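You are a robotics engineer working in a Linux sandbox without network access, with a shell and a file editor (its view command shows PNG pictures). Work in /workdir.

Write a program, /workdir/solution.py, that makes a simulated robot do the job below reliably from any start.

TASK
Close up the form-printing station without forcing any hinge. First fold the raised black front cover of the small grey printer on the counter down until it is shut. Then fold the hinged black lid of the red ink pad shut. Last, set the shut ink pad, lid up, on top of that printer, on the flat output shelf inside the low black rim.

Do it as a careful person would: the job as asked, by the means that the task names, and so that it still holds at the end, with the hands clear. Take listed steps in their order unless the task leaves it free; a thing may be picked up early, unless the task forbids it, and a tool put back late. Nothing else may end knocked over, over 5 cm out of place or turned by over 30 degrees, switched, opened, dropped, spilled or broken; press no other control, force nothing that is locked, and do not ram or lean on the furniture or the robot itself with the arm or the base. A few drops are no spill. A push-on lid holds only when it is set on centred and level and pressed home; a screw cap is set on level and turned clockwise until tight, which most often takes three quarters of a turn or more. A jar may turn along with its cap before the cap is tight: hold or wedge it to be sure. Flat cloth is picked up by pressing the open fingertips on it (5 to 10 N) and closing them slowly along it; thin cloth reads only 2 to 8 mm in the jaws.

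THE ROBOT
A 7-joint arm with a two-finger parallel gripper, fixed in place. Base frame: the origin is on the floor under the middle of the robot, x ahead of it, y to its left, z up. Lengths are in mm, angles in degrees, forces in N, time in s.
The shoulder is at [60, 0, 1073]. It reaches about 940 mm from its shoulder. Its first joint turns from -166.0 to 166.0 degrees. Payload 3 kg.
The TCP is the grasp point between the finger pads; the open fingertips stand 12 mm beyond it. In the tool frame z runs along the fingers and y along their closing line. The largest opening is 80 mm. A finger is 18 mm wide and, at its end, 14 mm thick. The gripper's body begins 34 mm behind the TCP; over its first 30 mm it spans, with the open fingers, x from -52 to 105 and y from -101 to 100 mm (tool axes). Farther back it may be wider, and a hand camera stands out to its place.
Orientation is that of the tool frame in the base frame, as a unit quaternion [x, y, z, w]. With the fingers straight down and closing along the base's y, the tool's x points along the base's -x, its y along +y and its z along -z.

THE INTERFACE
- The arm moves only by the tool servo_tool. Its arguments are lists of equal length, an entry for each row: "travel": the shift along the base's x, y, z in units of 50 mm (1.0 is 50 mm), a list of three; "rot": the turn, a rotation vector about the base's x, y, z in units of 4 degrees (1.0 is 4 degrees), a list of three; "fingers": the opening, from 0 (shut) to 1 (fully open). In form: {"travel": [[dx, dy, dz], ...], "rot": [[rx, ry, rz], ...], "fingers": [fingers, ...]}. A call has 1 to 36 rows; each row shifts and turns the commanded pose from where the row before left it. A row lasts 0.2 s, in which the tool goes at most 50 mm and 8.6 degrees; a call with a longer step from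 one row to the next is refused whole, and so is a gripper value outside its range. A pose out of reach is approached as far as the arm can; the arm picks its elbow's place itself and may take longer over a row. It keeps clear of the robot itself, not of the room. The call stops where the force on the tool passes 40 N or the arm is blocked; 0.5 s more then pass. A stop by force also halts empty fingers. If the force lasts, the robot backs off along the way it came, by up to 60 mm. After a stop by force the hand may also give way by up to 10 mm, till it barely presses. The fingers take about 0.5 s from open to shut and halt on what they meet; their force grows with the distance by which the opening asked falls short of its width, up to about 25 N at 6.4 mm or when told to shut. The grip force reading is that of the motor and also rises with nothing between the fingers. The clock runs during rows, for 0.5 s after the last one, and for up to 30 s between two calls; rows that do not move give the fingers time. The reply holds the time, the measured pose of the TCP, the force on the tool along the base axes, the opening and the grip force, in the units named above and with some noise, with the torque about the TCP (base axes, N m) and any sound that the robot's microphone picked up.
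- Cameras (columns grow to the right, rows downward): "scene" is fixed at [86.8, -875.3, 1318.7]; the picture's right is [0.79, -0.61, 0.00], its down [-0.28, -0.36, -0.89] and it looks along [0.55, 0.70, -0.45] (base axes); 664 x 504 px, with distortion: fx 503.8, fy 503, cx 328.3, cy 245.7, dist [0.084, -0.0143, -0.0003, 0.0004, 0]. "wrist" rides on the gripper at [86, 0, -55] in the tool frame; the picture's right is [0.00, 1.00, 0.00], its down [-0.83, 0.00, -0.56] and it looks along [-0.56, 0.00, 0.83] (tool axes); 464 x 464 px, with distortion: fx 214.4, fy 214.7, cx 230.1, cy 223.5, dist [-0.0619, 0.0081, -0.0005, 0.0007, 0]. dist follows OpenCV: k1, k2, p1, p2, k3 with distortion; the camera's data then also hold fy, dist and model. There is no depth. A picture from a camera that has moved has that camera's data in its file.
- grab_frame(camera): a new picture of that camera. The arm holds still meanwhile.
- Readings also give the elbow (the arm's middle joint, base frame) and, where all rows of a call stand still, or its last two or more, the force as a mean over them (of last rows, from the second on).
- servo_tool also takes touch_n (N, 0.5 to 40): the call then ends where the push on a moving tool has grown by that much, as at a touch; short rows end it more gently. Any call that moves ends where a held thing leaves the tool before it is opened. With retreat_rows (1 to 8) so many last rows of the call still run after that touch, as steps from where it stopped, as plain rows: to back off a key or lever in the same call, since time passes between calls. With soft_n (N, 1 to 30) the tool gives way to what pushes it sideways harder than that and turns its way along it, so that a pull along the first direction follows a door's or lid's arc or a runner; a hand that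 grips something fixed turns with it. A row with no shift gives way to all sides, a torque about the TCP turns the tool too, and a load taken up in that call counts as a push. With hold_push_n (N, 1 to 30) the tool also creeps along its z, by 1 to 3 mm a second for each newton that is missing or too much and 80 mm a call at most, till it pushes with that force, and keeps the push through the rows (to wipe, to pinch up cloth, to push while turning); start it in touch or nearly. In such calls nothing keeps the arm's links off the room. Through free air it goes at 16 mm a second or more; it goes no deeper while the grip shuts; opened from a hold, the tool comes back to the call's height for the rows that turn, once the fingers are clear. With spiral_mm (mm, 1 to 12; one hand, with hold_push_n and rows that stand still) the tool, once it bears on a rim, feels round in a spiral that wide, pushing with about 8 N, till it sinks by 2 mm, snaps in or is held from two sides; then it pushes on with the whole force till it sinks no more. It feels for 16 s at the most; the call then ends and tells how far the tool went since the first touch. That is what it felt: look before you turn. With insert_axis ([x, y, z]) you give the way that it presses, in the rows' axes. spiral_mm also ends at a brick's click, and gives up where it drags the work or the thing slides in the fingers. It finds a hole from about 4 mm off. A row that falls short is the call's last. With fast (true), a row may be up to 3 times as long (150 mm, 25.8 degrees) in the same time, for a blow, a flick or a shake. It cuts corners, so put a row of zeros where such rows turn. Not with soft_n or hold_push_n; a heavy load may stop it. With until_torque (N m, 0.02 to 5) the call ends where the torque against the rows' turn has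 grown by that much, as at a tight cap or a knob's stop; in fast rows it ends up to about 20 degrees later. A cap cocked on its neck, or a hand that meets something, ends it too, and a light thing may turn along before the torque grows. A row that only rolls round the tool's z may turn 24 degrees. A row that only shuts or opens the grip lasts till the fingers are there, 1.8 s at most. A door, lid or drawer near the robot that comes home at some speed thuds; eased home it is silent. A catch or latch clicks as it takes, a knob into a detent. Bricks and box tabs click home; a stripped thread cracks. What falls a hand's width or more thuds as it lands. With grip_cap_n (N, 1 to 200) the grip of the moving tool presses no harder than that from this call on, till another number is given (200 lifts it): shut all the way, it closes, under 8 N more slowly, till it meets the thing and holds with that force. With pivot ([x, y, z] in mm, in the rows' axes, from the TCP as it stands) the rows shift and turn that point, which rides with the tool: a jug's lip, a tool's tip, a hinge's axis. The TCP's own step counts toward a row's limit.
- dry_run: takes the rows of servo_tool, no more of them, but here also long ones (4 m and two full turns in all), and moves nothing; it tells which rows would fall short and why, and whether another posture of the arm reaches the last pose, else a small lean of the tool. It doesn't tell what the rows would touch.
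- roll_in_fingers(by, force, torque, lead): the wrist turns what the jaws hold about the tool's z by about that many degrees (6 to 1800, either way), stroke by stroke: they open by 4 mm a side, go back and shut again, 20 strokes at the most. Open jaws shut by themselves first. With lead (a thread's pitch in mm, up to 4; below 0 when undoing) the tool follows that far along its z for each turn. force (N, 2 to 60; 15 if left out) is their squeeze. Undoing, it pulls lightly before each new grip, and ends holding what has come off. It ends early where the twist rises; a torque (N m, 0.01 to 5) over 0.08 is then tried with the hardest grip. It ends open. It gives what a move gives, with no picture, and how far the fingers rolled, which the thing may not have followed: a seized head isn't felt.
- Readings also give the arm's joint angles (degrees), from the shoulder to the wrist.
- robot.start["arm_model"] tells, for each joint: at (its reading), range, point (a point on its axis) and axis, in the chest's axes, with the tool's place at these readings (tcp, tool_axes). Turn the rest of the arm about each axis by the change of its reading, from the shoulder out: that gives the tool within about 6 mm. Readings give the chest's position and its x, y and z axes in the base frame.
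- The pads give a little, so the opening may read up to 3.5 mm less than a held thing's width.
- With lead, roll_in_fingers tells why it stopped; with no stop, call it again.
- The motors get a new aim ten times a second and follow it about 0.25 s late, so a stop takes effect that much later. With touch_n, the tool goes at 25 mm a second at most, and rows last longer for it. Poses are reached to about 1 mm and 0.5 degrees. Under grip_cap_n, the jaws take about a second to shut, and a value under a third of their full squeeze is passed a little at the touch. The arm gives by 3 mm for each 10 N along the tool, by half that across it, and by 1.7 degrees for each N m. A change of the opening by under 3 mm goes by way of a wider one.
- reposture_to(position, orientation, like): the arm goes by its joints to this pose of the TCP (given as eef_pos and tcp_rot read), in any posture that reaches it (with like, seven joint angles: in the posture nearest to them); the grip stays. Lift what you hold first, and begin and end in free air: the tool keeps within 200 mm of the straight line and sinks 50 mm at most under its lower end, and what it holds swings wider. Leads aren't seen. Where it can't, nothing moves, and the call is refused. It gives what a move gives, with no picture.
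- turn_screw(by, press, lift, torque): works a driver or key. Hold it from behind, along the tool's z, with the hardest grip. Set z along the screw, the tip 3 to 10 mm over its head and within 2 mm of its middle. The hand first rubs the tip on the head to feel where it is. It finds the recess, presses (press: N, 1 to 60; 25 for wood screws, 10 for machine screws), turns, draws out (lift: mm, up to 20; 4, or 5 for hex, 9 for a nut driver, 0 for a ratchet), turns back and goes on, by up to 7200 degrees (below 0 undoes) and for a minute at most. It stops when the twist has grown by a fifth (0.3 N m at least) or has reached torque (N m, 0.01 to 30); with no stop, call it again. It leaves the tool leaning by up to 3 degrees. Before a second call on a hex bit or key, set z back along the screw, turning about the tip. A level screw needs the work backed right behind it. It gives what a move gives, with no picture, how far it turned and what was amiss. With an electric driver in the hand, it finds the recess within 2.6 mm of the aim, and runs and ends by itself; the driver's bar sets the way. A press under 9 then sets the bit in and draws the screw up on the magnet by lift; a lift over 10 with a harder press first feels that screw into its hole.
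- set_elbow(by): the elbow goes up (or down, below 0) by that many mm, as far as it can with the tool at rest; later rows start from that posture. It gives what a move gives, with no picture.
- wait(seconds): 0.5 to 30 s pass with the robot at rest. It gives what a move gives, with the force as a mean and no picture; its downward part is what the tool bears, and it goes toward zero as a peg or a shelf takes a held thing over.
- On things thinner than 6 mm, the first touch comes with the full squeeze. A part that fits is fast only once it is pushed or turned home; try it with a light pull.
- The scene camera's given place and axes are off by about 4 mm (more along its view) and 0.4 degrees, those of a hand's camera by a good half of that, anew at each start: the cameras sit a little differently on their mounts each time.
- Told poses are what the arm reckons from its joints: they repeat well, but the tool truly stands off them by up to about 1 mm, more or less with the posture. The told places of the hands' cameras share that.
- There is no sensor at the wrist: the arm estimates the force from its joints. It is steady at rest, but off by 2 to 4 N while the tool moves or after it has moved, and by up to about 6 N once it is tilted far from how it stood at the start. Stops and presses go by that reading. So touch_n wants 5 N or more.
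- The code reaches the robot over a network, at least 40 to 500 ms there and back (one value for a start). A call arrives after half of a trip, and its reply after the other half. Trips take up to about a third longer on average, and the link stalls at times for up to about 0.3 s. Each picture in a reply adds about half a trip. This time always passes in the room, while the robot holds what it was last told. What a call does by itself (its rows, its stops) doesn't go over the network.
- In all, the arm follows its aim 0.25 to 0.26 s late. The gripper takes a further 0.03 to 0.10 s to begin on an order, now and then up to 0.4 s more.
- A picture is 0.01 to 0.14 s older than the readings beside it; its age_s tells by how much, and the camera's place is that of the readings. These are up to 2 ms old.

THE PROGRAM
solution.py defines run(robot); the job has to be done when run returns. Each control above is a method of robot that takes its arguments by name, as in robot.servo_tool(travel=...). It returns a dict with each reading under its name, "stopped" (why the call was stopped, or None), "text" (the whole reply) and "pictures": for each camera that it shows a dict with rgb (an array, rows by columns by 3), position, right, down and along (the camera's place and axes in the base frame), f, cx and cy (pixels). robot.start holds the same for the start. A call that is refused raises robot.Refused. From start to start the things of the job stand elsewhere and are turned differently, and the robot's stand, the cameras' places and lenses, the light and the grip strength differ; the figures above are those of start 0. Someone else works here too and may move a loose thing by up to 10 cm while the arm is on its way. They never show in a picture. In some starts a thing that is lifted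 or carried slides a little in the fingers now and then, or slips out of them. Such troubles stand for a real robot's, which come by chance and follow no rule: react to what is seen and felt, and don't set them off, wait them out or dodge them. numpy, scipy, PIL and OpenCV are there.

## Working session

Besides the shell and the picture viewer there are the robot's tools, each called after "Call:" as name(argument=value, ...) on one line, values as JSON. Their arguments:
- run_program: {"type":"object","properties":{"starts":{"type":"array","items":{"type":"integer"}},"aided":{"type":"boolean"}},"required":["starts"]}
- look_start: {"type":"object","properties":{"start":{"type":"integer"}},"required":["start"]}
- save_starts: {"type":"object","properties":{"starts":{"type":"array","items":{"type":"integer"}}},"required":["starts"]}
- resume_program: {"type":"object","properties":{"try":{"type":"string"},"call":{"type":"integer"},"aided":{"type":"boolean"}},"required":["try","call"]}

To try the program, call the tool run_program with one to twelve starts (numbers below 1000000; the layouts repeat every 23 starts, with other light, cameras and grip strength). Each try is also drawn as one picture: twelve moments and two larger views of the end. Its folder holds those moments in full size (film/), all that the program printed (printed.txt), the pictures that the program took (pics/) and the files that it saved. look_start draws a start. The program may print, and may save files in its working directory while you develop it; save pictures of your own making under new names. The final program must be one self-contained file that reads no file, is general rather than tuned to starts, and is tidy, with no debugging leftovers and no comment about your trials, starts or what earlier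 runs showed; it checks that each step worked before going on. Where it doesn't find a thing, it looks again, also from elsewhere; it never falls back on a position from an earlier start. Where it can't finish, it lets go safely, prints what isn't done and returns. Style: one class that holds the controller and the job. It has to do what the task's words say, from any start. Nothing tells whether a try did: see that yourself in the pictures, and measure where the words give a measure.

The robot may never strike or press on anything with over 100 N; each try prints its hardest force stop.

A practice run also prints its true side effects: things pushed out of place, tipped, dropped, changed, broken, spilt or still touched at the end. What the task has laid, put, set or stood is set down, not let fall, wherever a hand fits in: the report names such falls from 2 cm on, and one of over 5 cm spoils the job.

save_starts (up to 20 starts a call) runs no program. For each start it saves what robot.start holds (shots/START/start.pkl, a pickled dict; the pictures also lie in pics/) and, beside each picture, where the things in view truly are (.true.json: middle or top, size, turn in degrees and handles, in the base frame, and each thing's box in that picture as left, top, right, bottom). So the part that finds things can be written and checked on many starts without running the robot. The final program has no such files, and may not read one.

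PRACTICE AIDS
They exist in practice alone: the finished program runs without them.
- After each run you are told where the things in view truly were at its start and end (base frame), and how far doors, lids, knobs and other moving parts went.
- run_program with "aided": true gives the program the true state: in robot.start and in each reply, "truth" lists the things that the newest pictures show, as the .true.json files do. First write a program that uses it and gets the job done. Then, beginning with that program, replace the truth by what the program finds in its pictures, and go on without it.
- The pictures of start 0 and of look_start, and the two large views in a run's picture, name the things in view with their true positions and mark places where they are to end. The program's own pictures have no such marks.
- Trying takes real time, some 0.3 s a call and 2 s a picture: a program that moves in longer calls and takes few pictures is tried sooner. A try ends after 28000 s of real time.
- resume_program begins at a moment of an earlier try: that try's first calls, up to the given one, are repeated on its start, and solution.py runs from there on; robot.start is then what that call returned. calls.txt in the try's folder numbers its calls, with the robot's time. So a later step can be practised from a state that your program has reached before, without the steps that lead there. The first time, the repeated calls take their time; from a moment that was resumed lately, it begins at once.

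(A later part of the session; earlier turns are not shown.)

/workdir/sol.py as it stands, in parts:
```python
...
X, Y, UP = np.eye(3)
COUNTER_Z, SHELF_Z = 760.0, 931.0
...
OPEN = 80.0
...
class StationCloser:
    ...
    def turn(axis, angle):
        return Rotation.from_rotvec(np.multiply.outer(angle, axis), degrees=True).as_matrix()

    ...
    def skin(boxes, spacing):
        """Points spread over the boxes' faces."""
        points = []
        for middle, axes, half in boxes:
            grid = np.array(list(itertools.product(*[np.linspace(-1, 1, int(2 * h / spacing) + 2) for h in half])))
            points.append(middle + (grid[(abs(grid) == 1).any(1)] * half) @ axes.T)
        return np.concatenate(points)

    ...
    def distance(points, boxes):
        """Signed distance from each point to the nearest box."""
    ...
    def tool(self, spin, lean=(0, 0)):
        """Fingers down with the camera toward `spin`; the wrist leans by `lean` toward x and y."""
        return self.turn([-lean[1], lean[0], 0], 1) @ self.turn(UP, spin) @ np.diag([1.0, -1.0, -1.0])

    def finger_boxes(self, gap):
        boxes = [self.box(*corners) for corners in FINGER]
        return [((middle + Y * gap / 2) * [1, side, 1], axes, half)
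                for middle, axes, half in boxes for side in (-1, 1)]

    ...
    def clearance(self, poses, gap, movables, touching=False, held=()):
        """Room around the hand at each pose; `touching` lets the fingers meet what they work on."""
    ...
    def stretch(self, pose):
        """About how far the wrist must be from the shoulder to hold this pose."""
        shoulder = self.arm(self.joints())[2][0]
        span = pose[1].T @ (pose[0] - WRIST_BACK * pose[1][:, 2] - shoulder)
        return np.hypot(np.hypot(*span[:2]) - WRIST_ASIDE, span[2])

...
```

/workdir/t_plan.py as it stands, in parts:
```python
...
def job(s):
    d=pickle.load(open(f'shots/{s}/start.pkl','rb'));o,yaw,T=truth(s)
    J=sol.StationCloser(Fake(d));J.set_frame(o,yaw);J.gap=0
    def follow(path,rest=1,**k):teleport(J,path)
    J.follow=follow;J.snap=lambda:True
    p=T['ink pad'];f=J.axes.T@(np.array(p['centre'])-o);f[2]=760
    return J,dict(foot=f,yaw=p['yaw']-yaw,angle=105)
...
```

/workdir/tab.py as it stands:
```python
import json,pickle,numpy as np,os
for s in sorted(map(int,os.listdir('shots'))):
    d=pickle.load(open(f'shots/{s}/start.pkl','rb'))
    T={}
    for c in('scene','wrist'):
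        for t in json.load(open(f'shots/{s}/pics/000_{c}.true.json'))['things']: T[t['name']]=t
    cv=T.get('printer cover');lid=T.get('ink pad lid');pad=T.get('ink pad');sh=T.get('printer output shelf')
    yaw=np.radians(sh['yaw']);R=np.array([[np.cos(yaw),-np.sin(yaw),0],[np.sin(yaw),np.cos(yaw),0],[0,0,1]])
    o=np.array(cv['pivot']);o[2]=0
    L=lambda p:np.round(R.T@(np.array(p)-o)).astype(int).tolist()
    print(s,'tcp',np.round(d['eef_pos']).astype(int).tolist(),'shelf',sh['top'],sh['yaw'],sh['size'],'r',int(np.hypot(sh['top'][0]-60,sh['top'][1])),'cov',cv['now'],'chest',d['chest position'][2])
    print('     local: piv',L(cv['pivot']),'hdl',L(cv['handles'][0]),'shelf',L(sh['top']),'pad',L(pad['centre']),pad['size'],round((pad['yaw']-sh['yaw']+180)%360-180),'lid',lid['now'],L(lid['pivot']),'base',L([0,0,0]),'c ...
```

```bash
cd /workdir && sed -n '421,900p' sol.py
```

```text
            slot = cv2.blur(cv2.dilate(groove, np.ones((1, 3))).clip(0, 0.2), (1, 77)) / 0.2
            shade = cv2.blur(plane, (11, 61))
            front = (np.roll(shade, -9, 1) - np.roll(shade, -30, 1)).clip(0, 0.5) / 0.5
            rough = cv2.blur(abs(plane - np.roll(plane, 1, 1)).clip(0, 0.2), (5, 51)) / 0.2
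            return slot * front - np.roll(rough, 6, 1) - np.roll(rough, -6, 1)

        base = -self.axes.T @ self.origin
        slots = [(slot, yaw) for _, slot, yaw in self.scan(view, "light", centre, radius, 4, range(0, 360, 3), rate)
                 if (slot - base) @ self.turn(UP, yaw)[:, 1] > 300]
        fits = [self.fit_printer(view, slot - self.turn(UP, yaw) @ [-75, along, SHELF_Z], yaw, 20)
                for slot, yaw in slots[:3] for along in (-60, -30, 0, 30, 60)]
        return max(fits, key=lambda fit: fit[0], default=(0, None, None))

    def set_frame(self, origin, yaw):
        """Take a pose given in the present frame as the station frame."""
        self.origin, self.axes = self.origin + self.axes @ origin, self.axes @ self.turn(UP, yaw)
        cover = self.cover()
        front = self.placed([self.box((-8, -179, -60), (100, 200, -1))], cover["hinge"], cover["axes"])
        self.surfaces = [self.box(*corners) for corners in SURFACES] + front
        self.obstacles = [self.box(*corners) for corners in OBSTACLES]

    def overviews(self):
        """The start's pictures, then pictures from high up, outward from where the scene camera looks."""
        scene = self.robot.start["pictures"]["scene"]
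        yield from [self.view(self.robot.start["pictures"][name]) for name in ("wrist", "scene")]
        aim = scene["position"] + scene["along"] * (850 - scene["position"][2]) / scene["along"][2]
        for aside in (0, 40, -40, 80, -80):
            heading = np.degrees(np.arctan2(aim[1], aim[0])) + aside
            out = self.turn(UP, heading) @ X
            view = self.look(750 * out + 850 * UP, 450 * out + 1280 * UP, [heading + 180])
            if view:
                yield view

    def find_station(self):
        for overview in self.overviews():
            share, origin, yaw = self.spot_printer(overview, SHELF_Z * UP, 1100)
            if share < 0.6:
                continue
            self.set_frame(origin, yaw)
            self.set_gap(0)
            for eye in ([-20, -200, 1180], [-70, -260, 1170]):
                view = self.look(np.array([-20, -70, SHELF_Z]), np.array(eye, float), [-90])
                if not view:
                    continue
                self.calibrate_camera(view)
                share, origin, yaw = self.spot_printer(self.view(view), SHELF_Z * UP, 360)
                if share > 0.75 and np.linalg.norm(origin) < 120:
                    self.set_frame(origin, yaw)
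                    return
            self.origin, self.axes = np.zeros(3), np.eye(3)
            self.surfaces, self.obstacles = [], []
        raise RuntimeError("the printer wasn't found")

    def flap_angle(self, view, flap, angles, others=()):
        """The angle at which a flap's dark outline stands out most."""
        def strength(angle):
            outline = self.outline(view, [self.flap_box(flap, angle)], others)
            return np.tanh(self.contrast(view, "light", *outline, 1.8) / 0.3).sum()

        return float(max(angles, key=strength))

    def fit_pad(self, view, pad, span):
        """Refine a guess at the ink pad's place; `share` tells how much of its outline the picture shows."""
        for span in (span, 3):
            boxes = self.pad_boxes(pad)
            outlines = [("light", *self.outline(view, boxes))]
            if pad["angle"] > 0:
                felt = (pad["foot"] + 10.5 * UP, boxes[0][1], FELT_HALF)
                outlines.append(("red", *self.outline(view, [felt], boxes[1:])))
            shift, turn, share = self.align(view, outlines, pad["foot"], span, 0.8 * span)
            pad = dict(pad, foot=pad["foot"] + shift, yaw=pad["yaw"] + turn, share=share)
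        return pad

    def spot_pad(self, view, around):
        """Search a level surface for the open pad's red felt, or else for the shut pad's dark box."""
        def red(plane):
            return cv2.blur(plane, (51, 31))

        def dark(plane):
            inside, wider = cv2.blur(plane, (53, 35)), cv2.blur(plane, (65, 47))
            spread = np.sqrt(abs(cv2.blur(plane * plane, (49, 31)) - cv2.blur(plane, (49, 31)) ** 2))
            return wider - inside - 0.3 * spread

        fits = []
        for score, middle, yaw in self.scan(view, "red", around + 11 * UP, 160, 2, range(0, 180, 4), red)[:1]:
            for side in (0, 180) if score > 0.08 else ():
                pad = dict(foot=middle - 11 * UP, yaw=yaw + side)
                for angles, span in ((range(20, 176, 5), 12), (range(20, 176, 5), 5), (None, 3)):
                    angles = angles or pad["angle"] + np.arange(-4, 5)
                    pad["angle"] = self.flap_angle(view, self.lid(pad), angles, self.pad_boxes(dict(pad, angle=90))[:1])
                    pad = self.fit_pad(view, pad, span)
                fits.append(pad)
        if not fits:
            for _, middle, yaw in self.scan(view, "light", around + 14 * UP, 160, 2, range(0, 180, 4), dark)[:4]:
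                fits.append(self.fit_pad(view, dict(foot=middle - 14 * UP, yaw=yaw, angle=0), 10))
        return max(fits, key=lambda pad: pad["share"], default=None)

    def find_pad(self, around=FREE_COUNTER):
        """Look at the ink pad from above, and from other sides until its outline is plain."""
        for eye in ([0, -65, 240], [-50, -130, 210], [70, -120, 210], [0, -90, 330]):
            view = self.look(around, around + eye)
            pad = view and self.spot_pad(view, around)
            if pad and pad["share"] > 0.6:
                self.pad = pad
                return pad
        return None

    def pad_stayed(self, tolerance):
        """Look once more from close by, in case the pad was moved while the arm came."""
        pad = self.fit_pad(self.snap(), self.pad, 8)
        moved = np.linalg.norm(pad["foot"] - self.pad["foot"]) + abs(pad["yaw"] - self.pad["yaw"])
        return pad if pad["share"] > 0.5 and moved < tolerance else None

    # ------------------------------------------------------------------ folding a flap

    def fingertip_on(self, flap, angle, radius, offset, rotations):
        """Poses at which the shut fingers rest on a flap's outer face, their tip this far from the hinge."""
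        axes = flap["axes"] @ self.turn(-Y, angle)
        length, _, face = flap["panel"][0] + flap["panel"][2]
        frames = np.transpose(rotations, (0, 2, 1)) @ axes
        tips = 8 * frames[:, 2]
        points = self.skin(self.finger_boxes(0), 6) @ frames
        on_flap = points[..., 0] - tips[:, :1] + radius < length + 2
        depth = np.where(on_flap, -points[..., 2], -np.inf).max(1)
        local = np.column_stack([radius - tips[:, 0], offset - tips[:, 1], face + depth])
        return list(zip(flap["hinge"] + local @ axes.T, rotations))

    def fold_options(self, flap, angles, radii, offsets, others):
        """Ways to push a flap through `angles` with the shut fingertips, the roomiest and plainest first."""
        leans = np.array([(0, 0)] + [size * self.turn(UP, toward)[:2, 0] for size in (12, 24, 36)
                                     for toward in range(0, 360, 45)])
        spins = np.arange(0, 360, 15)
        rotations = np.array([self.tool(spin, lean) for spin in spins for lean in leans])
        ranked = []
        for offset, dislike in offsets:
            worth, choice = [], []
            for end in (0, -1):
                poses = self.fingertip_on(flap, angles[end], radii[end], offset, rotations)
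                room = self.clearance(poses, 0, [*others, self.flap_box(flap, angles[end])], touching=True)
                pushing = -rotations[:, :, 2] @ (flap["axes"] @ self.turn(-Y, angles[end]))[:, 2]
                value = np.minimum(room, 16) - 20 * np.clip(0.75 - pushing, 0, None) * (end == -1)
                value = value.reshape(len(spins), -1) - 0.12 * np.hypot(*leans.T)
                worth.append(value.max(1))
                choice.append(leans[value.argmax(1)])
            ranked += [(min(a, b) + 0.3 * max(a, b) - dislike - self.roll_cost(self.tool(spin)), offset, spin, first, last)
                       for spin, a, b, first, last in zip(spins, *worth, *choice)]
        for _, offset, spin, first, last in sorted(ranked, key=lambda entry: -entry[0]):
            poses, room = [], []
            for angle, radius, lean in zip(angles, radii, np.linspace(first, last, len(angles))):
                poses += self.fingertip_on(flap, angle, radius, offset, self.tool(spin, lean)[None])
                room += [*self.clearance(poses[-1:], 0, [*others, self.flap_box(flap, angle)], touching=True)]
            hover = self.backed(poses[0], 45)
            room += [*self.clearance(self.line(hover, poses[0], 15) + [hover], 0, others, touching=True)]
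            if min(room) > 4:
                yield dict(poses=[hover, *poses], room=min(room), how=(offset, spin, first, last))

    def fold(self, flap, plan, slack):
        """Push the flap along its arc and ease it home; true if it stopped where a shut flap does."""
        hover, *arc, shut = plan["poses"]
        off_face = flap["axes"][:, 2]
        near = (shut[0] + 5 * off_face, shut[1])
        if self.move(arc[0], 5, touch_n=8):
            self.move(hover, 15)
            return False
        home = False
        if not self.follow(self.chain([*arc, near], 5), touch_n=9):
            touched = self.move((shut[0] - 7 * off_face, shut[1]), 0.7, rest=0, touch_n=5)
            home = bool(touched) and (self.pose()[0] - shut[0]) @ off_face < slack
        self.shift(25 * off_face - 25 * self.pose()[1][:, 2], 12)
        return home

    def shut_cover(self):
        cover = self.cover()
        self.set_gap(0)
        angles = np.linspace(115, 0, 13)
        for _ in range(3):
            self.cover_angle = 100
            options = self.fold_options(cover, angles, [75] * len(angles), [(-110, 0)], [])
            plan = self.first_workable(options, 0)
            if plan and not self.follow(plan["way"]) and self.fold(cover, plan, 4):
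                self.cover_angle = 0
                return
        raise RuntimeError("the printer's cover wouldn't shut")

    def shut_lid(self):
        self.set_gap(0)
        for _ in range(5):
            pad = self.find_pad()
            if not pad:
                raise RuntimeError("the ink pad wasn't found")
            lid = self.lid(pad)
            angles = np.linspace(pad["angle"] + 9, 0, 13)
            radii = np.interp(angles, [0, 45, 105], [54, 52, 63])
            others = [self.flap_box(self.cover(), self.cover_angle)]
            plan = self.first_workable(self.fold_options(lid, angles, radii, [(0, 0), (-25, 5), (25, 5)], others), 0)
            if not plan:
                raise RuntimeError("there is no room to reach behind the ink pad's lid")
            if not self.follow(plan["way"], rest=2) and self.pad_stayed(7) and self.fold(lid, plan, 2):
                self.pad = dict(pad, angle=0)
                return
        raise RuntimeError("the ink pad's lid wouldn't shut")

    # ------------------------------------------------------------------ shelving the pad

    def grips(self):
        """Grips across the pad's width, in its own frame, each with a place on the shelf that it can reach."""
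        grips = []
        for side, tilt, along in itertools.product((0, 180), range(-30, 31, 5), (-20, 0, 20)):
            rotation = self.tool(side) @ self.turn(Y, tilt)
            position = np.array([along, 0, 1.5 + 12 * abs(rotation[2, 2]) + 8.5 * abs(rotation[2, 0])])
            for y, yaw in itertools.product((0, -25, -48), (90, -90)):
                spot = (np.array([-129, y, SHELF_Z]), self.turn(UP, yaw))
                pose = (spot[0] + spot[1] @ position, spot[1] @ rotation)
                if self.stretch(pose) < WRIST_REACH and self.clearance([pose], OPEN, [], touching=True)[0] > 2:
                    dislike = 0.1 * abs(tilt) + 0.12 * abs(along) + 0.05 * abs(y)
                    grips.append(dict(position=position, rotation=rotation, spot=spot, release=pose, dislike=dislike))
        return grips

    def grasps(self, grips, pad):
        """The grips as poses on this pad, with their room and worth, best first."""
        axes = self.turn(UP, pad["yaw"])
        poses = [(pad["foot"] + axes @ grip["position"], axes @ grip["rotation"]) for grip in grips]
        cover = [self.flap_box(self.cover(), self.cover_angle)]
        rooms = self.clearance(poses, OPEN, cover, touching=True)
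        return sorted((dict(grip, poses=[self.backed(pose, 45), pose], room=room, worth=min(room, 12) - grip["dislike"])
                       for grip, pose, room in zip(grips, poses, rooms)), key=lambda grasp: -grasp["worth"])

    def pad_in_hand(self, grip):
        return self.placed([(UP * PAD_HALF[2] - grip["position"], np.eye(3), PAD_HALF)], np.zeros(3), grip["rotation"].T)

    def plan_grasp(self, grips, pad):
        """The best grasp from which the arm can also carry the pad to the shelf."""
        for grasp in [grasp for grasp in self.grasps(grips, pad) if grasp["room"] > 5][:20]:
            hover, pose = grasp["poses"]
            way = self.route(self.joints(), self.pose(), hover, OPEN)
            lifted, above = ((p[0] + 40 * UP, p[1]) for p in (pose, grasp["release"]))
            joints = way and self.rehearse(way[1], self.chain([hover, pose, lifted], 25))
            carry = joints is not None and self.route(joints, lifted, above, OPEN, self.pad_in_hand(grasp))
            if carry and self.rehearse(carry[1], self.line(above, grasp["release"], 25)) is not None:
                return dict(grasp, way=way[0])
        return None

    def slide_pad(self, grips, pad):
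        """Press a fingertip on the shut pad and slide it to where the hand has room to grasp it."""
        def worth(foot):
            best = max(self.grasps(grips, dict(pad, foot=foot)), key=lambda grasp: min(grasp["room"], 16) - 0.3 * grasp["dislike"])
            return min(best["room"], 16) - 0.3 * best["dislike"] - 0.03 * np.linalg.norm(foot - pad["foot"])

        feet = [np.array([x, y, COUNTER_Z]) for x in range(202, 251, 6) for y in range(-128, -87, 8)]
        travel = max(feet, key=worth) - pad["foot"]
        top = dict(hinge=pad["foot"], axes=np.eye(3), panel=self.box((0, 0, 0), (1000, 0, 2 * PAD_HALF[2])))
        leans = [(0, 0), (0, -12), (0, -24)]
        poses = self.fingertip_on(top, 0, 0, 0, np.array([self.tool(spin, lean) for lean in leans for spin in range(0, 360, 15)]))
        options = []
        for pose in poses:
            stops = [(pose[0] + 25 * UP, pose[1]), pose, (pose[0] + travel, pose[1])]
            room = self.clearance(stops, 0, self.movables(), touching=True).min()
            if room > 5:
                options.append(dict(poses=stops, worth=min(room, 16) - 40 * (1 + pose[1][2, 2]) - self.roll_cost(pose[1])))
        self.set_gap(0)
        plan = self.first_workable(sorted(options, key=lambda option: -option["worth"]), 0)
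        if not plan:
            raise RuntimeError("there is no room to reach the ink pad")
        if self.follow(plan["way"], rest=2) or not self.pad_stayed(10):
            return
        position, rotation = plan["poses"][1]
        if not self.move((position + 4 * UP, rotation), 5, touch_n=8) and self.shift(-10 * UP, 0.8, rest=0, touch_n=5):
            self.shift(travel, 5, hold_push_n=7)
            self.pad = dict(pad, foot=pad["foot"] + travel)
        self.shift(35 * UP, 12)

    def holding(self):
        return abs(self.reading["finger_gap"] - 2 * PAD_HALF[1]) < 5

    def pick_up(self, grasp):
        self.set_gap(OPEN)
        if self.follow(grasp["way"], rest=2):
            return False
        pad = self.pad_stayed(8)
        if not pad:
            return False
        axes = self.turn(UP, pad["yaw"])
        pose = (pad["foot"] + axes @ grasp["position"], axes @ grasp["rotation"])
        self.move(self.backed(pose, 26), 10)
        self.move(pose, 3, touch_n=7)
        if self.pose()[0][2] - pose[0][2] < 3:
            self.set_gap(0)
            if self.holding():
                self.held, self.pad = self.pad_in_hand(grasp), None
                self.shift(40 * UP, 10)
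                return True
            self.set_gap(OPEN)
        self.move(self.backed(self.pose(), 45), 12)
        return False

    def carry(self, goal):
        for _ in range(3):
            way = self.holding() and self.route(self.joints(), self.pose(), goal, OPEN, self.held)
            if way and not self.follow(way[0], rest=2):
                break
        return self.holding() and np.linalg.norm(self.pose()[0] - goal[0]) < 8

    def set_down(self, pose):
        """Lower the pad until the surface bears it, let go and back off."""
        if not self.move((pose[0] + 8 * UP, pose[1]), 5, touch_n=7):
            self.shift(-16 * UP, 1, rest=0, touch_n=5)
        self.set_gap(OPEN)
        self.held = None
        self.shift(20 * UP, 7)
        self.move(self.backed(self.pose(), 35), 15)

    def on_shelf(self, pad):
        corners = self.skin(self.pad_boxes(pad), 200)[:, :2]
        return pad["angle"] == 0 and (corners > SHELF_LOW).all() and (corners < SHELF_HIGH).all()

    def shelve_pad(self):
        grips = self.grips()
        for _ in range(7):
            pad = self.find_pad()
            if not pad:
                raise RuntimeError("the ink pad wasn't found")
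            if pad["angle"] > 0:
                self.shut_lid()
                continue
            grasp = self.plan_grasp(grips, pad)
            if not grasp:
                self.slide_pad(grips, pad)
            elif self.pick_up(grasp):
                release = grasp["release"]
                if self.carry((release[0] + 40 * UP, release[1])):
                    self.snap()
                    self.set_down(release)
                    pad = self.find_pad(np.array([-129, -60, SHELF_Z]))
                    if pad and self.on_shelf(pad):
                        return
                    raise RuntimeError("the ink pad isn't seen inside the rim")
                raise RuntimeError("the ink pad was lost")
        raise RuntimeError("the ink pad couldn't be picked up")

    # ------------------------------------------------------------------ the job

    def work(self):
        steps = [("find the printer", self.find_station), ("shut the printer's cover", self.shut_cover),
                 ("shut the ink pad", self.shut_lid), ("set the ink pad on the shelf", self.shelve_pad)]
        for index, (_, step) in enumerate(steps):
            try:
                step()
            except (RuntimeError, self.robot.Refused) as trouble:
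                print(f"Stopped: {trouble}. Not done: {'; '.join(name for name, _ in steps[index:])}.")
                return
        print("Done: the cover and the ink pad are shut, and the pad lies on the output shelf.")


def run(robot):
    StationCloser(robot).work()
```

```bash
cd /workdir && cat dbg.py; echo ------; cat t_plan.py; echo ------; cat t_pr.py; echo -----; cat lib.py
```

```text
# ---- development wrapper
import pickle as _pk, time as _tm
np.set_printoptions(precision=1, suppress=True, linewidth=220)
class Dbg(StationCloser):
    def __init__(s, robot):
        super().__init__(robot); s.T = {}; s.views = []; s.upd(robot.start); s.lastpad=None
    def upd(s, r):
        for t in r.get('truth') or []: s.T[t['name']] = t
    def tp(s):
        p = s.T.get('ink pad')
        if not p: return ''
        yaw = np.degrees(np.arctan2(s.axes[1, 0], s.axes[0, 0]))
        return f"TRUE pad {s.axes.T@(np.array(p['centre'])-s.origin)} yaw {(p['yaw']-yaw+180)%360-180:.0f} tilt {p['tilt']} lid {s.T.get('ink pad lid',{}).get('now')} cov {s.T.get('printer cover',{}).get('now')}"
    def follow(s, path, rest=1, **k):
        r = super().follow(path, rest, **k); s.upd(s.reading); d = s.reading
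        print(f"  t{d['time']} n{len(path)} {k or ''} at {s.pose()[0]} err {s.pose()[0]-path[-1][0]} F {s.axes.T@d['contact_force']} gap {d['finger_gap']} q {np.round(d['joint angles']).astype(int)} {s.tp()} {'HEARD '+str(d['heard']) if d.get('heard') else ''} {'STOP '+r[:90] if r else ''}")
        return r
    def snap(s):
        g = s.robot.grab_frame(camera='wrist'); s.upd(g); p = g['pictures']['wrist']
        s.views.append(dict(picture=p, reading={k: v for k, v in s.reading.items() if k not in ('pictures', 'truth')}, origin=s.origin, axes=s.axes, shift=s.camera_shift, truth=dict(s.T), pad=s.pad, held=s.held, tag=s.tag))
        return s.view(p)
    tag=''
    def set_frame(s, origin, yaw):
        super().set_frame(origin, yaw)
        c = s.T.get('printer cover'); sh = s.T.get('printer output shelf')
        print('frame', s.origin, round(np.degrees(np.arctan2(s.axes[1, 0], s.axes[0, 0])),2), 'shift', round(s.camera_shift,2), ('TRUE pivot', s.axes.T@(np.array(c['pivot'])-s.origin), sh and sh['yaw']) if c else '')
    def spot_printer(s,*a):
        r=super().spot_printer(*a);print('spot_printer',r);return r
    def spot_pad(s, *a):
        r = super().spot_pad(*a); print('spot_pad', r, s.tp()); s.views[-1]['tag']='spot'; s.views[-1]['fit']=r; s.views[-1]['around']=a[1]; return r
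    def pad_stayed(s, tol):
        s.keep=None
        r = super().pad_stayed(tol); print('stayed', bool(r), s.keep, s.tp()); s.views[-1]['tag']='stay'; s.views[-1]['fit']=s.keep; return r
    def fit_pad(s,*a):
        s.keep=super().fit_pad(*a);return s.keep
    def first_workable(s, o, gap):
        t=_tm.process_time(); r = super().first_workable(o, gap)
        if not r or 'how' in r or 'worth' in r: print('plan', r and {k: v for k, v in r.items() if k not in ('poses', 'way')}, round(_tm.process_time()-t,1),'s')
        return r
    def plan_grasp(s, g, p):
        t=_tm.process_time(); r = super().plan_grasp(g, p)
        print('grasp', r and (r['position'], r['rotation'][:,2], r['rotation'][:,0], r['spot'][0], round(float(r['room']),1)), 'best room', round(float(max(x['room'] for x in s.grasps(g,p))),1), round(_tm.process_time()-t,1),'s'); return r
    def fold(s, flap, plan, slack):
        r = super().fold(flap, plan, slack); print('fold', r, 'shut pose', plan['poses'][-1][0]); return r
def run(robot):
    j = Dbg(robot)
    try: j.work()
    finally: _pk.dump(j.views, open('views.pkl', 'wb'))
------
from lib import *
import sol,types,time,sys
from t_pr import truth
from sol import UP,Y
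from scipy.spatial.transform import Rotation as Ro
class Fake:
    Refused=KeyError
    def __init__(s,d):s.start=d
def teleport(J,path):
    q=J.rehearse(J.joints(),path,False);assert q is not None
    p,R=path[-1];J.reading=dict(J.reading,eef_pos=J.origin+J.axes@p,tcp_rot=Ro.from_matrix(J.axes@R).as_quat());J.reading['joint angles']=q
def job(s):
    d=pickle.load(open(f'shots/{s}/start.pkl','rb'));o,yaw,T=truth(s)
    J=sol.StationCloser(Fake(d));J.set_frame(o,yaw);J.gap=0
    def follow(path,rest=1,**k):teleport(J,path)
    J.follow=follow;J.snap=lambda:True
    p=T['ink pad'];f=J.axes.T@(np.array(p['centre'])-o);f[2]=760
    return J,dict(foot=f,yaw=p['yaw']-yaw,angle=105)
if __name__=='__main__':
  for s in map(int,sys.argv[1:]):
    J,pad=job(s);t=time.time()
    print(s,pad['foot'],(pad['yaw']+180)%360-180,'survey',J.look(np.array([-20,-70,931]),np.array([-20,-200,1180.]),[-90]))
    J.cover_angle=100;a=np.linspace(115,0,13);P=J.first_workable(J.fold_options(J.cover(),a,[75]*13,[(-110,0)],[]),0)
    print('   cover',P['room'],P['how'],len(P['way']),round(time.time()-t,1));teleport(J,P['way']+J.chain(P['poses']+[J.backed(P['poses'][-1],45)],20));J.cover_angle=0
    J.look(sol.FREE_COUNTER,sol.FREE_COUNTER+[0,-65,240]);J.pad=pad;t=time.time()
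    a=np.linspace(114,0,13);P=J.first_workable(J.fold_options(J.lid(pad),a,np.interp(a,[0,45,105],[54,52,63]),[(0,0),(-25,5),(25,5)],[J.flap_box(J.cover(),0)]),0)
    print('   lid',P and (P['room'],P['how'],len(P['way'])),round(time.time()-t,1))
    if P:teleport(J,P['way']+J.chain(P['poses']+[J.backed(P['poses'][-1],45)],20))
    pad['angle']=0;J.look(sol.FREE_COUNTER,sol.FREE_COUNTER+[0,-65,240]);t=time.time();G=J.grips();g=J.plan_grasp(G,pad)
    sh=lambda g:g and (round(g['room'],1),g['position'],g['rotation'][:,2].round(2).tolist(),g['spot'][0],len(g['way']))
    print('   grasp',len(G),sh(g),round(time.time()-t,1))
    if not g:
        J.pad_stayed=lambda t:True;mv=J.shift;J.shift=lambda o,st,**k:(mv(o,st),k.get('touch_n'))[1]
        J.slide_pad(G,pad);print('   slid',J.pad['foot'],round(time.time()-t,1));J.look(sol.FREE_COUNTER,sol.FREE_COUNTER+[0,-65,240]);print('   grasp',sh(J.plan_grasp(G,J.pad)),max(x['room'] for x in J.grasps(G,J.pad)))
------
from lib import *
import sol,os,time,types
def truth(s):
    T={}
    for c in('scene','wrist'):
        for t in json.load(open(f'shots/{s}/pics/000_{c}.true.json'))['things']: T[t['name']]=t
    o=np.array(T['printer cover']['pivot']);o[2]=0
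    return o,T['printer output shelf']['yaw'],T
if __name__=='__main__':
  for s in sorted(map(int,os.listdir('shots'))):
    d=pickle.load(open(f'shots/{s}/start.pkl','rb'));o,yaw,T=truth(s)
    J=sol.StationCloser(types.SimpleNamespace(start=d));row=f'{s:3d}'
    for c in('scene','wrist'):
        t=time.time();f=J.spot_printer(J.view(d['pictures'][c]))
        row+=f' | {c} share {f[0]:.2f} ncc {f[3]:.2f} err {str((f[1]-o)@J.turn(sol.UP,yaw))[:24]:24s} {(f[2]-yaw+180)%360-180:6.1f} {time.time()-t:.1f}s'
    print(row,flush=True)
-----
import numpy as np, cv2, pickle, json
from PIL import Image
np.set_printoptions(precision=1,suppress=True,linewidth=160)
class Cam:
    def __init__(s,p,S=np.eye(3),o=np.zeros(3)):
        s.rgb=p['rgb'];s.c=S.T@(np.array(p['position'])-o);s.R=np.stack([p['right'],p['down'],p['along']])@S
        s.K=np.array([[p['f'],0,p['cx']],[0,p['fy'],p['cy']],[0,0,1.]]);s.d=np.array(p['dist'],float)
    def proj(s,P):
        q=(np.asarray(P,float)-s.c)@s.R.T;z=np.maximum(q[...,2],1e-3);x=q[...,0]/z;y=q[...,1]/z;r=np.minimum(x*x+y*y,4);k1,k2,p1,p2,k3=s.d
        f=1+k1*r+k2*r*r
        return np.stack([s.K[0,0]*(x*f+2*p1*x*y+p2*(r+2*x*x))+s.K[0,2],s.K[1,1]*(y*f+p1*(r+2*y*y)+2*p2*x*y)+s.K[1,2]],-1)
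    def ray(s,uv):
        n=cv2.undistortPointsIter(np.array(uv,float).reshape(-1,1,2),s.K,s.d,None,None,(3,30,1e-8)).reshape(-1,2)
        r=np.c_[n,np.ones(len(n))]@s.R;return r/np.linalg.norm(r,axis=1,keepdims=True)
    def plane(s,uv,ax,v):
        r=s.ray(uv);return s.c+r*((v-s.c[ax])/r[:,ax])[:,None]
    def ortho(s,ax,v,ra,rb,sc=2,grid=50,gain=1):
        a=np.arange(ra[0],ra[1],1/sc);b=np.arange(rb[1],rb[0],-1/sc);A,B=np.meshgrid(a,b)
        L=[A,B];L.insert(ax,np.full_like(A,v));uv=s.proj(np.stack(L,-1)).astype(np.float32)
        im=cv2.remap(s.rgb,uv[...,0],uv[...,1],cv2.INTER_CUBIC)
        im=(255*(im/255.)**(1/gain)).astype(np.uint8)
        if grid:
            for x in range(int(np.ceil(ra[0]/grid))*grid,ra[1],grid):
                i=int((x-ra[0])*sc);im[::4,i]=(0,255,0);cv2.putText(im,str(x),(i+2,12),0,.4,(255,255,0))
            for y in range(int(np.ceil(rb[0]/grid))*grid+ (grid if rb[0]%grid==0 else 0),rb[1],grid):
                j=int((rb[1]-y)*sc);im[j,::4]=(0,255,0);cv2.putText(im,str(y),(2,j-2),0,.4,(255,255,0))
        return im
def tri(obs):
    A=np.zeros((3,3));b=np.zeros(3)
    for c,uv in obs:
        r=c.ray(uv)[0];M=np.eye(3)-np.outer(r,r);A+=M;b+=M@c.c
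    P=np.linalg.solve(A,b);return P,[round(float(np.linalg.norm(c.proj(P)-uv)),1) for c,uv in obs]
def sheet(ims,n,path):
    h=max(i.shape[0] for i in ims);w=max(i.shape[1] for i in ims);out=np.zeros((h*((len(ims)+n-1)//n),w*n,3),np.uint8)
    for k,i in enumerate(ims):
        if i.ndim==2:i=np.dstack([i]*3)
        out[k//n*h:k//n*h+i.shape[0],k%n*w:k%n*w+i.shape[1]]=i
    Image.fromarray(out).save(path)
```

View /workdir/start0/pics/000_scene.png

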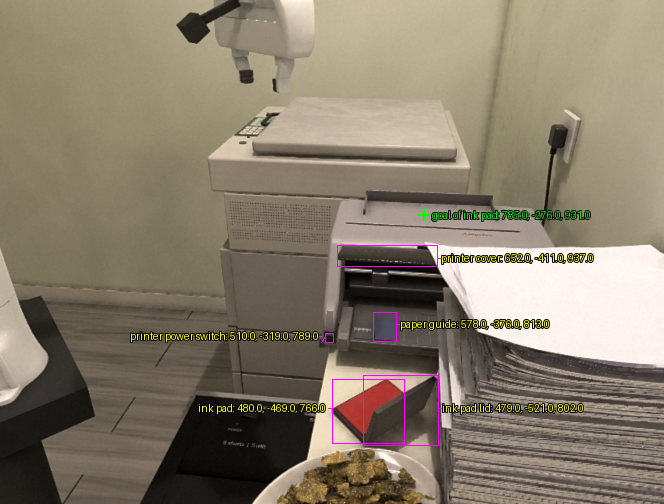

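View /workdir/start0/pics/000_wrist.png

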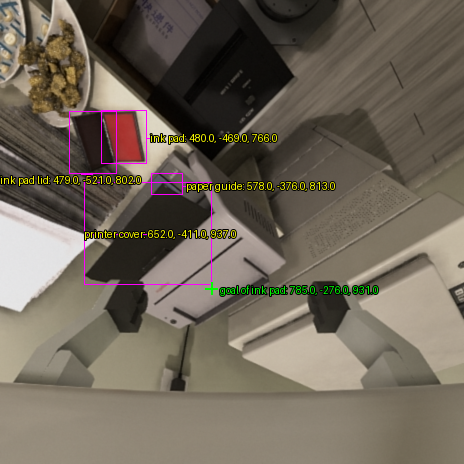

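```bash
cd /workdir && export OMP_NUM_THREADS=1 OPENBLAS_NUM_THREADS=1 && cat > t1.py <<'E'
from t_plan import *
from sol import *
import itertools
J,pad=job(0)
print(pad)
for side,tilt,along in [(0,0,0),(0,15,0),(0,-15,0)]:
    rotation = J.tool(side) @ J.turn(Y, tilt)
    position = np.array([along, 0, 1.5 + 12 * abs(rotation[2, 2]) + 8.5 * abs(rotation[2, 0])])
    for y,yaw in [(0,90),(0,-90),(-48,90),(-48,-90)]:
        spot = (np.array([-129, y, SHELF_Z]), J.turn(UP, yaw))
        pose = (spot[0] + spot[1] @ position, spot[1] @ rotation)
        f=pose[0]+J.skin(J.finger_boxes(80),24)@pose[1].T
        h=pose[0]+J.hand_points@pose[1].T
        print(side,tilt,y,yaw,J.stretch(pose),J.clearance([pose],OPEN,[],touching=True),J.distance(f,J.obstacles).min(),J.distance(h,J.obstacles).min(),J.distance(h,J.surfaces).min())
E
python t1.py; cat a.txt; python tab.py | head -40
```

```text
{'foot': array([216.4, -79.2, 760. ]), 'yaw': 314.0, 'angle': 105}
0 0 0 90 689.4773705657167 [0.5] 0.5 24.719343 47.5
0 0 0 -90 689.4773705657168 [0.5] 0.5 24.719343 47.5
0 0 -48 90 646.087470918075 [0.5] 0.5 24.719343 47.5
0 0 -48 -90 646.0874709180752 [0.5] 0.5 24.719343 47.5
0 15 0 90 640.8716765369742 [0.] 0.0 19.459095 42.179688
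0 15 0 -90 742.893309108438 [0.] 0.0 19.459095 42.179688
0 15 -48 90 597.9394922230846 [0.] 0.0 19.459095 42.179688
0 15 -48 -90 698.965339403025 [0.] 0.0 19.459095 42.179688
0 -15 0 90 742.893309108438 [0.] 0.0 19.459095 32.73712
0 -15 0 -90 640.8716765369742 [0.] 0.0 19.459095 32.73712
0 -15 -48 90 698.965339403025 [0.] 0.0 19.459095 32.73712
0 -15 -48 -90 597.9394922230846 [0.] 0.0 19.459095 32.73712
0 [216.4 -79.2 760. ] -46.0 survey True
   cover 16.600569 (-110, np.int64(270), array([0., 0.]), array([36.,  0.])) 8 0.4
   lid None 2.6
Traceback (most recent call last):
  File "/workdir/t_plan.py", line 29, in <module>
    pad['angle']=0;J.look(sol.FREE_COUNTER,sol.FREE_COUNTER+[0,-65,240]);t=time.time();G=J.grips();g=J.plan_grasp(G,pad)
                                                                                                     ~~~~~~~~~~~~^^^^^^^
  File "/workdir/sol.py", line 653, in plan_grasp
    for grasp in [grasp for grasp in self.grasps(grips, pad) if grasp["room"] > 5][:20]:
                                     ~~~~~~~~~~~^^^^^^^^^^^^
  File "/workdir/sol.py", line 644, in grasps
    rooms = self.clearance(poses, OPEN, cover, touching=True)
  File "/workdir/sol.py", line 136, in clearance
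    fingers = positions + self.skin([*self.finger_boxes(gap), *held], 24) @ rotations
                          ~~~~~~~~~~~~~~~~~~~~~~~~~~~~~~~~~~~~~~~~~~~~~~~~^~~~~~~~~~~
ValueError: matmul: Input operand 1 has a mismatch in its core dimension 0, with gufunc signature (n?,k),(k,m?)->(n?,m?) (size 0 is different from 3)
0 tcp [459, -233, 1207] shelf [785.0, -276.0, 931.0] -135.0 [108.0, 236.0] r 775 cov 80.0 chest 1072.9
     local: piv [0, 0, 921] hdl [100, -50, 949] shelf [-136, 0, 931] pad [216, -79, 766] [110.0, 72.0, 11.0] -46 lid 105.1 [243, -54, 768] base [224, -750, 0] cam [782, -70, 1319] tcp [64, -261, 1207]
1 tcp [279, 473, 1218] shelf [800.0, 510.0, 931.0] -90.0 [108.0, 236.0] r 898 cov 80.0 chest 1073.0
     local: piv [0, 0, 921] hdl [99, -50, 949] shelf [-136, 0, 931] pad [226, -109, 766] [110.0, 72.0, 11.0] 10 lid 105.1 [220, -73, 768] base [374, -800, 0] cam [1207, -310, 1397] tcp [-99, -521, 1218]
2 tcp [380, -275, 1142] shelf [510.0, -800.0, 931.0] -180.0 [108.0, 236.0] r 917 cov 80.0 chest 1072.9
     local: piv [0, 0, 921] hdl [99, -50, 949] shelf [-136, 0, 931] pad [201, -87, 766] [110.0, 72.0, 11.0] -67 lid 105.1 [235, -73, 768] base [374, -800, 0] cam [812, -81, 1338] tcp [-7, -525, 1142]
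3 tcp [124, 422, 1160] shelf [205.0, 856.0, 931.0] -45.0 [108.0, 236.0] r 868 cov 80.0 chest 1072.8
     local: piv [0, 0, 921] hdl [100, -50, 949] shelf [-136, 0, 931] pad [231, -91, 766] [110.0, 72.0, 11.0] 168 lid 105.1 [223, -127, 768] base [325, -750, 0] cam [1153, -48, 1327] tcp [114, -364, 1160]
4 tcp [433, 353, 1217] shelf [346.0, 785.0, 931.0] -45.0 [108.0, 236.0] r 835 cov 80.0 chest 1072.8
     local: piv [0, 0, 921] hdl [100, -50, 949] shelf [-136, -1, 931] pad [203, -105, 766] [110.0, 72.0, 11.0] -66 lid 105.1 [236, -91, 768] base [174, -800, 0] cam [674, -494, 1283] tcp [231, -244, 1217]
5 tcp [332, -355, 1160] shelf [926.0, -134.0, 931.0] -135.0 [108.0, 236.0] r 876 cov 80.0 chest 1072.9
     local: piv [0, 0, 921] hdl [98, -50, 949] shelf [-136, -1, 931] pad [227, -125, 766] [110.0, 72.0, 11.0] 174 lid 105.1 [224, -162, 768] base [424, -750, 0] cam [1572, -462, 1535] tcp [440, -265, 1160]
6 tcp [531, 138, 1139] shelf [750.0, 460.0, 931.0] -90.0 [108.0, 236.0] r 829 cov 80.0 chest 1073.0
     local: piv [0, 0, 921] hdl [99, -50, 949] shelf [-136, 0, 931] pad [253, -122, 766] [110.0, 72.0, 11.0] -93 lid 105.1 [289, -124, 768] base [324, -750, 0] cam [1148, -382, 1459] tcp [186, -219, 1139]
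7 tcp [149, 539, 1154] shelf [276.0, 785.0, 931.0] -45.0 [108.0, 236.0] r 814 cov 80.0 chest 1073.1
     local: piv [0, 0, 921] hdl [100, -50, 949] shelf [-136, 0, 931] pad [229, -78, 766] [110.0, 72.0, 11.0] -56 lid 105.1 [259, -57, 768] base [224, -750, 0] cam [668, -593, 1186] tcp [-52, -264, 1154]
8 tcp [-156, -518, 1173] shelf [460.0, -750.0, 931.0] 180.0 [108.0, 236.0] r 850 cov 80.0 chest 1073.1
     local: piv [0, 0, 921] hdl [100, -50, 949] shelf [-136, 0, 931] pad [232, -76, 766] [110.0, 72.0, 11.0] 91 lid 105.1 [196, -77, 768] base [324, -750, 0] cam [957, -25, 1233] tcp [480, -232, 1173]
9 tcp [-10, 392, 1159] shelf [205.0, 856.0, 931.0] -45.0 [108.0, 236.0] r 868 cov 80.0 chest 1073.0
     local: piv [0, 0, 921] hdl [100, -50, 949] shelf [-136, 0, 931] pad [223, -98, 766] [110.0, 72.0, 11.0] 116 lid 105.1 [191, -113, 768] base [325, -750, 0] cam [763, -538, 1199] tcp [40, -481, 1159]
10 tcp [292, 301, 1232] shelf [750.0, 360.0, 931.0] -90.0 [108.0, 236.0] r 778 cov 80.0 chest 1073.2
     local: piv [0, 0, 921] hdl [99, -50, 949] shelf [-136, 0, 931] pad [220, -88, 766] [110.0, 72.0, 11.0] 106 lid 105.1 [185, -98, 768] base [224, -750, 0] cam [1188, -62, 1339] tcp [-77, -458, 1232]
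11 tcp [109, 468, 1184] shelf [205.0, 856.0, 931.0] -45.0 [108.0, 236.0] r 868 cov 80.0 chest 1073.0
     local: piv [0, 0, 921] hdl [100, -50, 949] shelf [-136, 0, 931] pad [212, -95, 766] [110.0, 72.0, 11.0] 167 lid 105.1 [204, -130, 768] base [325, -750, 0] cam [721, -478, 1244] tcp [70, -342, 1184]
12 tcp [387, -172, 1200] shelf [750.0, 460.0, 931.0] -90.0 [108.0, 236.0] r 829 cov 80.0 chest 1073.0
     local: piv [0, 0, 921] hdl [100, -50, 949] shelf [-136, 0, 931] pad [221, -94, 766] [110.0, 72.0, 11.0] 1 lid 105.1 [221, -57, 768] base [324, -750, 0] cam [942, -469, 1298] tcp [496, -363, 1200]
13 tcp [403, 80, 1182] shelf [750.0, 360.0, 931.0] -90.0 [108.0, 236.0] r 778 cov 80.0 chest 1072.9
     local: piv [0, 0, 921] hdl [100, -50, 949] shelf [-136, 0, 931] pad [202, -110, 766] [110.0, 72.0, 11.0] -79 lid 105.1 [238, -103, 768] base [224, -750, 0] cam [983, -718, 1268] tcp [144, -347, 1182]
14 tcp [495, 212, 1153] shelf [205.0, 856.0, 931.0] -45.0 [108.0, 236.0] r 868 cov 80.0 chest 1072.9
     local: piv [0, 0, 921] hdl [99, -49, 949] shelf [-136, 1, 931] pad [223, -87, 766] [110.0, 72.0, 11.0] 155 lid 105.1 [207, -120, 768] base [324, -750, 0] cam [1317, -42, 1349] tcp [524, -250, 1153]
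15 tcp [301, 380, 1161] shelf [205.0, 856.0, 931.0] -45.0 [108.0, 236.0] r 868 cov 80.0 chest 1072.8
     local: piv [0, 0, 921] hdl [99, -49, 949] shelf [-136, 1, 931] pad [230, -57, 766] [110.0, 72.0, 11.0] 164 lid 105.1 [220, -93, 768] base [324, -750, 0] cam [830, -79, 1218] tcp [268, -268, 1161]
16 tcp [45, 523, 1224] shelf [276.0, 856.0, 931.0] -45.0 [108.0, 236.0] r 882 cov 80.0 chest 1072.9
     local: piv [0, 0, 921] hdl [99, -49, 949] shelf [-136, 1, 931] pad [221, -91, 766] [110.0, 72.0, 11.0] -172 lid 105.1 [226, -127, 768] base [274, -800, 0] cam [817, -2, 1189] tcp [-64, -398, 1224]
17 tcp [494, -252, 1200] shelf [510.0, -750.0, 931.0] 180.0 [108.0, 236.0] r 874 cov 80.0 chest 1072.8
     local: piv [0, 0, 921] hdl [100, -50, 949] shelf [-136, 0, 931] pad [198, -126, 766] [110.0, 72.0, 11.0] -1 lid 105.1 [199, -89, 768] base [374, -750, 0] cam [-413, -884, 1168] tcp [-120, -498, 1200]
18 tcp [4, 392, 1186] shelf [205.0, 856.0, 931.0] -45.0 [108.0, 236.0] r 868 cov 80.0 chest 1073.1
     local: piv [0, 0, 921] hdl [99, -49, 949] shelf [-136, 1, 931] pad [213, -91, 766] [110.0, 72.0, 11.0] 85 lid 105.1 [177, -88, 768] base [324, -750, 0] cam [798, -203, 1329] tcp [50, -470, 1186]
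19 tcp [-109, 473, 1155] shelf [205.0, 856.0, 931.0] -45.0 [108.0, 236.0] r 868 cov 80.0 chest 1073.1
     local: piv [0, 0, 921] hdl [99, -49, 949] shelf [-136, 1, 931] pad [191, -92, 766] [110.0, 72.0, 11.0] -109 lid 105.1 [226, -104, 768] base [324, -750, 0] cam [1123, -587, 1315] tcp [-87, -492, 1155]Exception ignored on flushing sys.stdout:
BrokenPipeError: [Errno 32] Broken pipe
```

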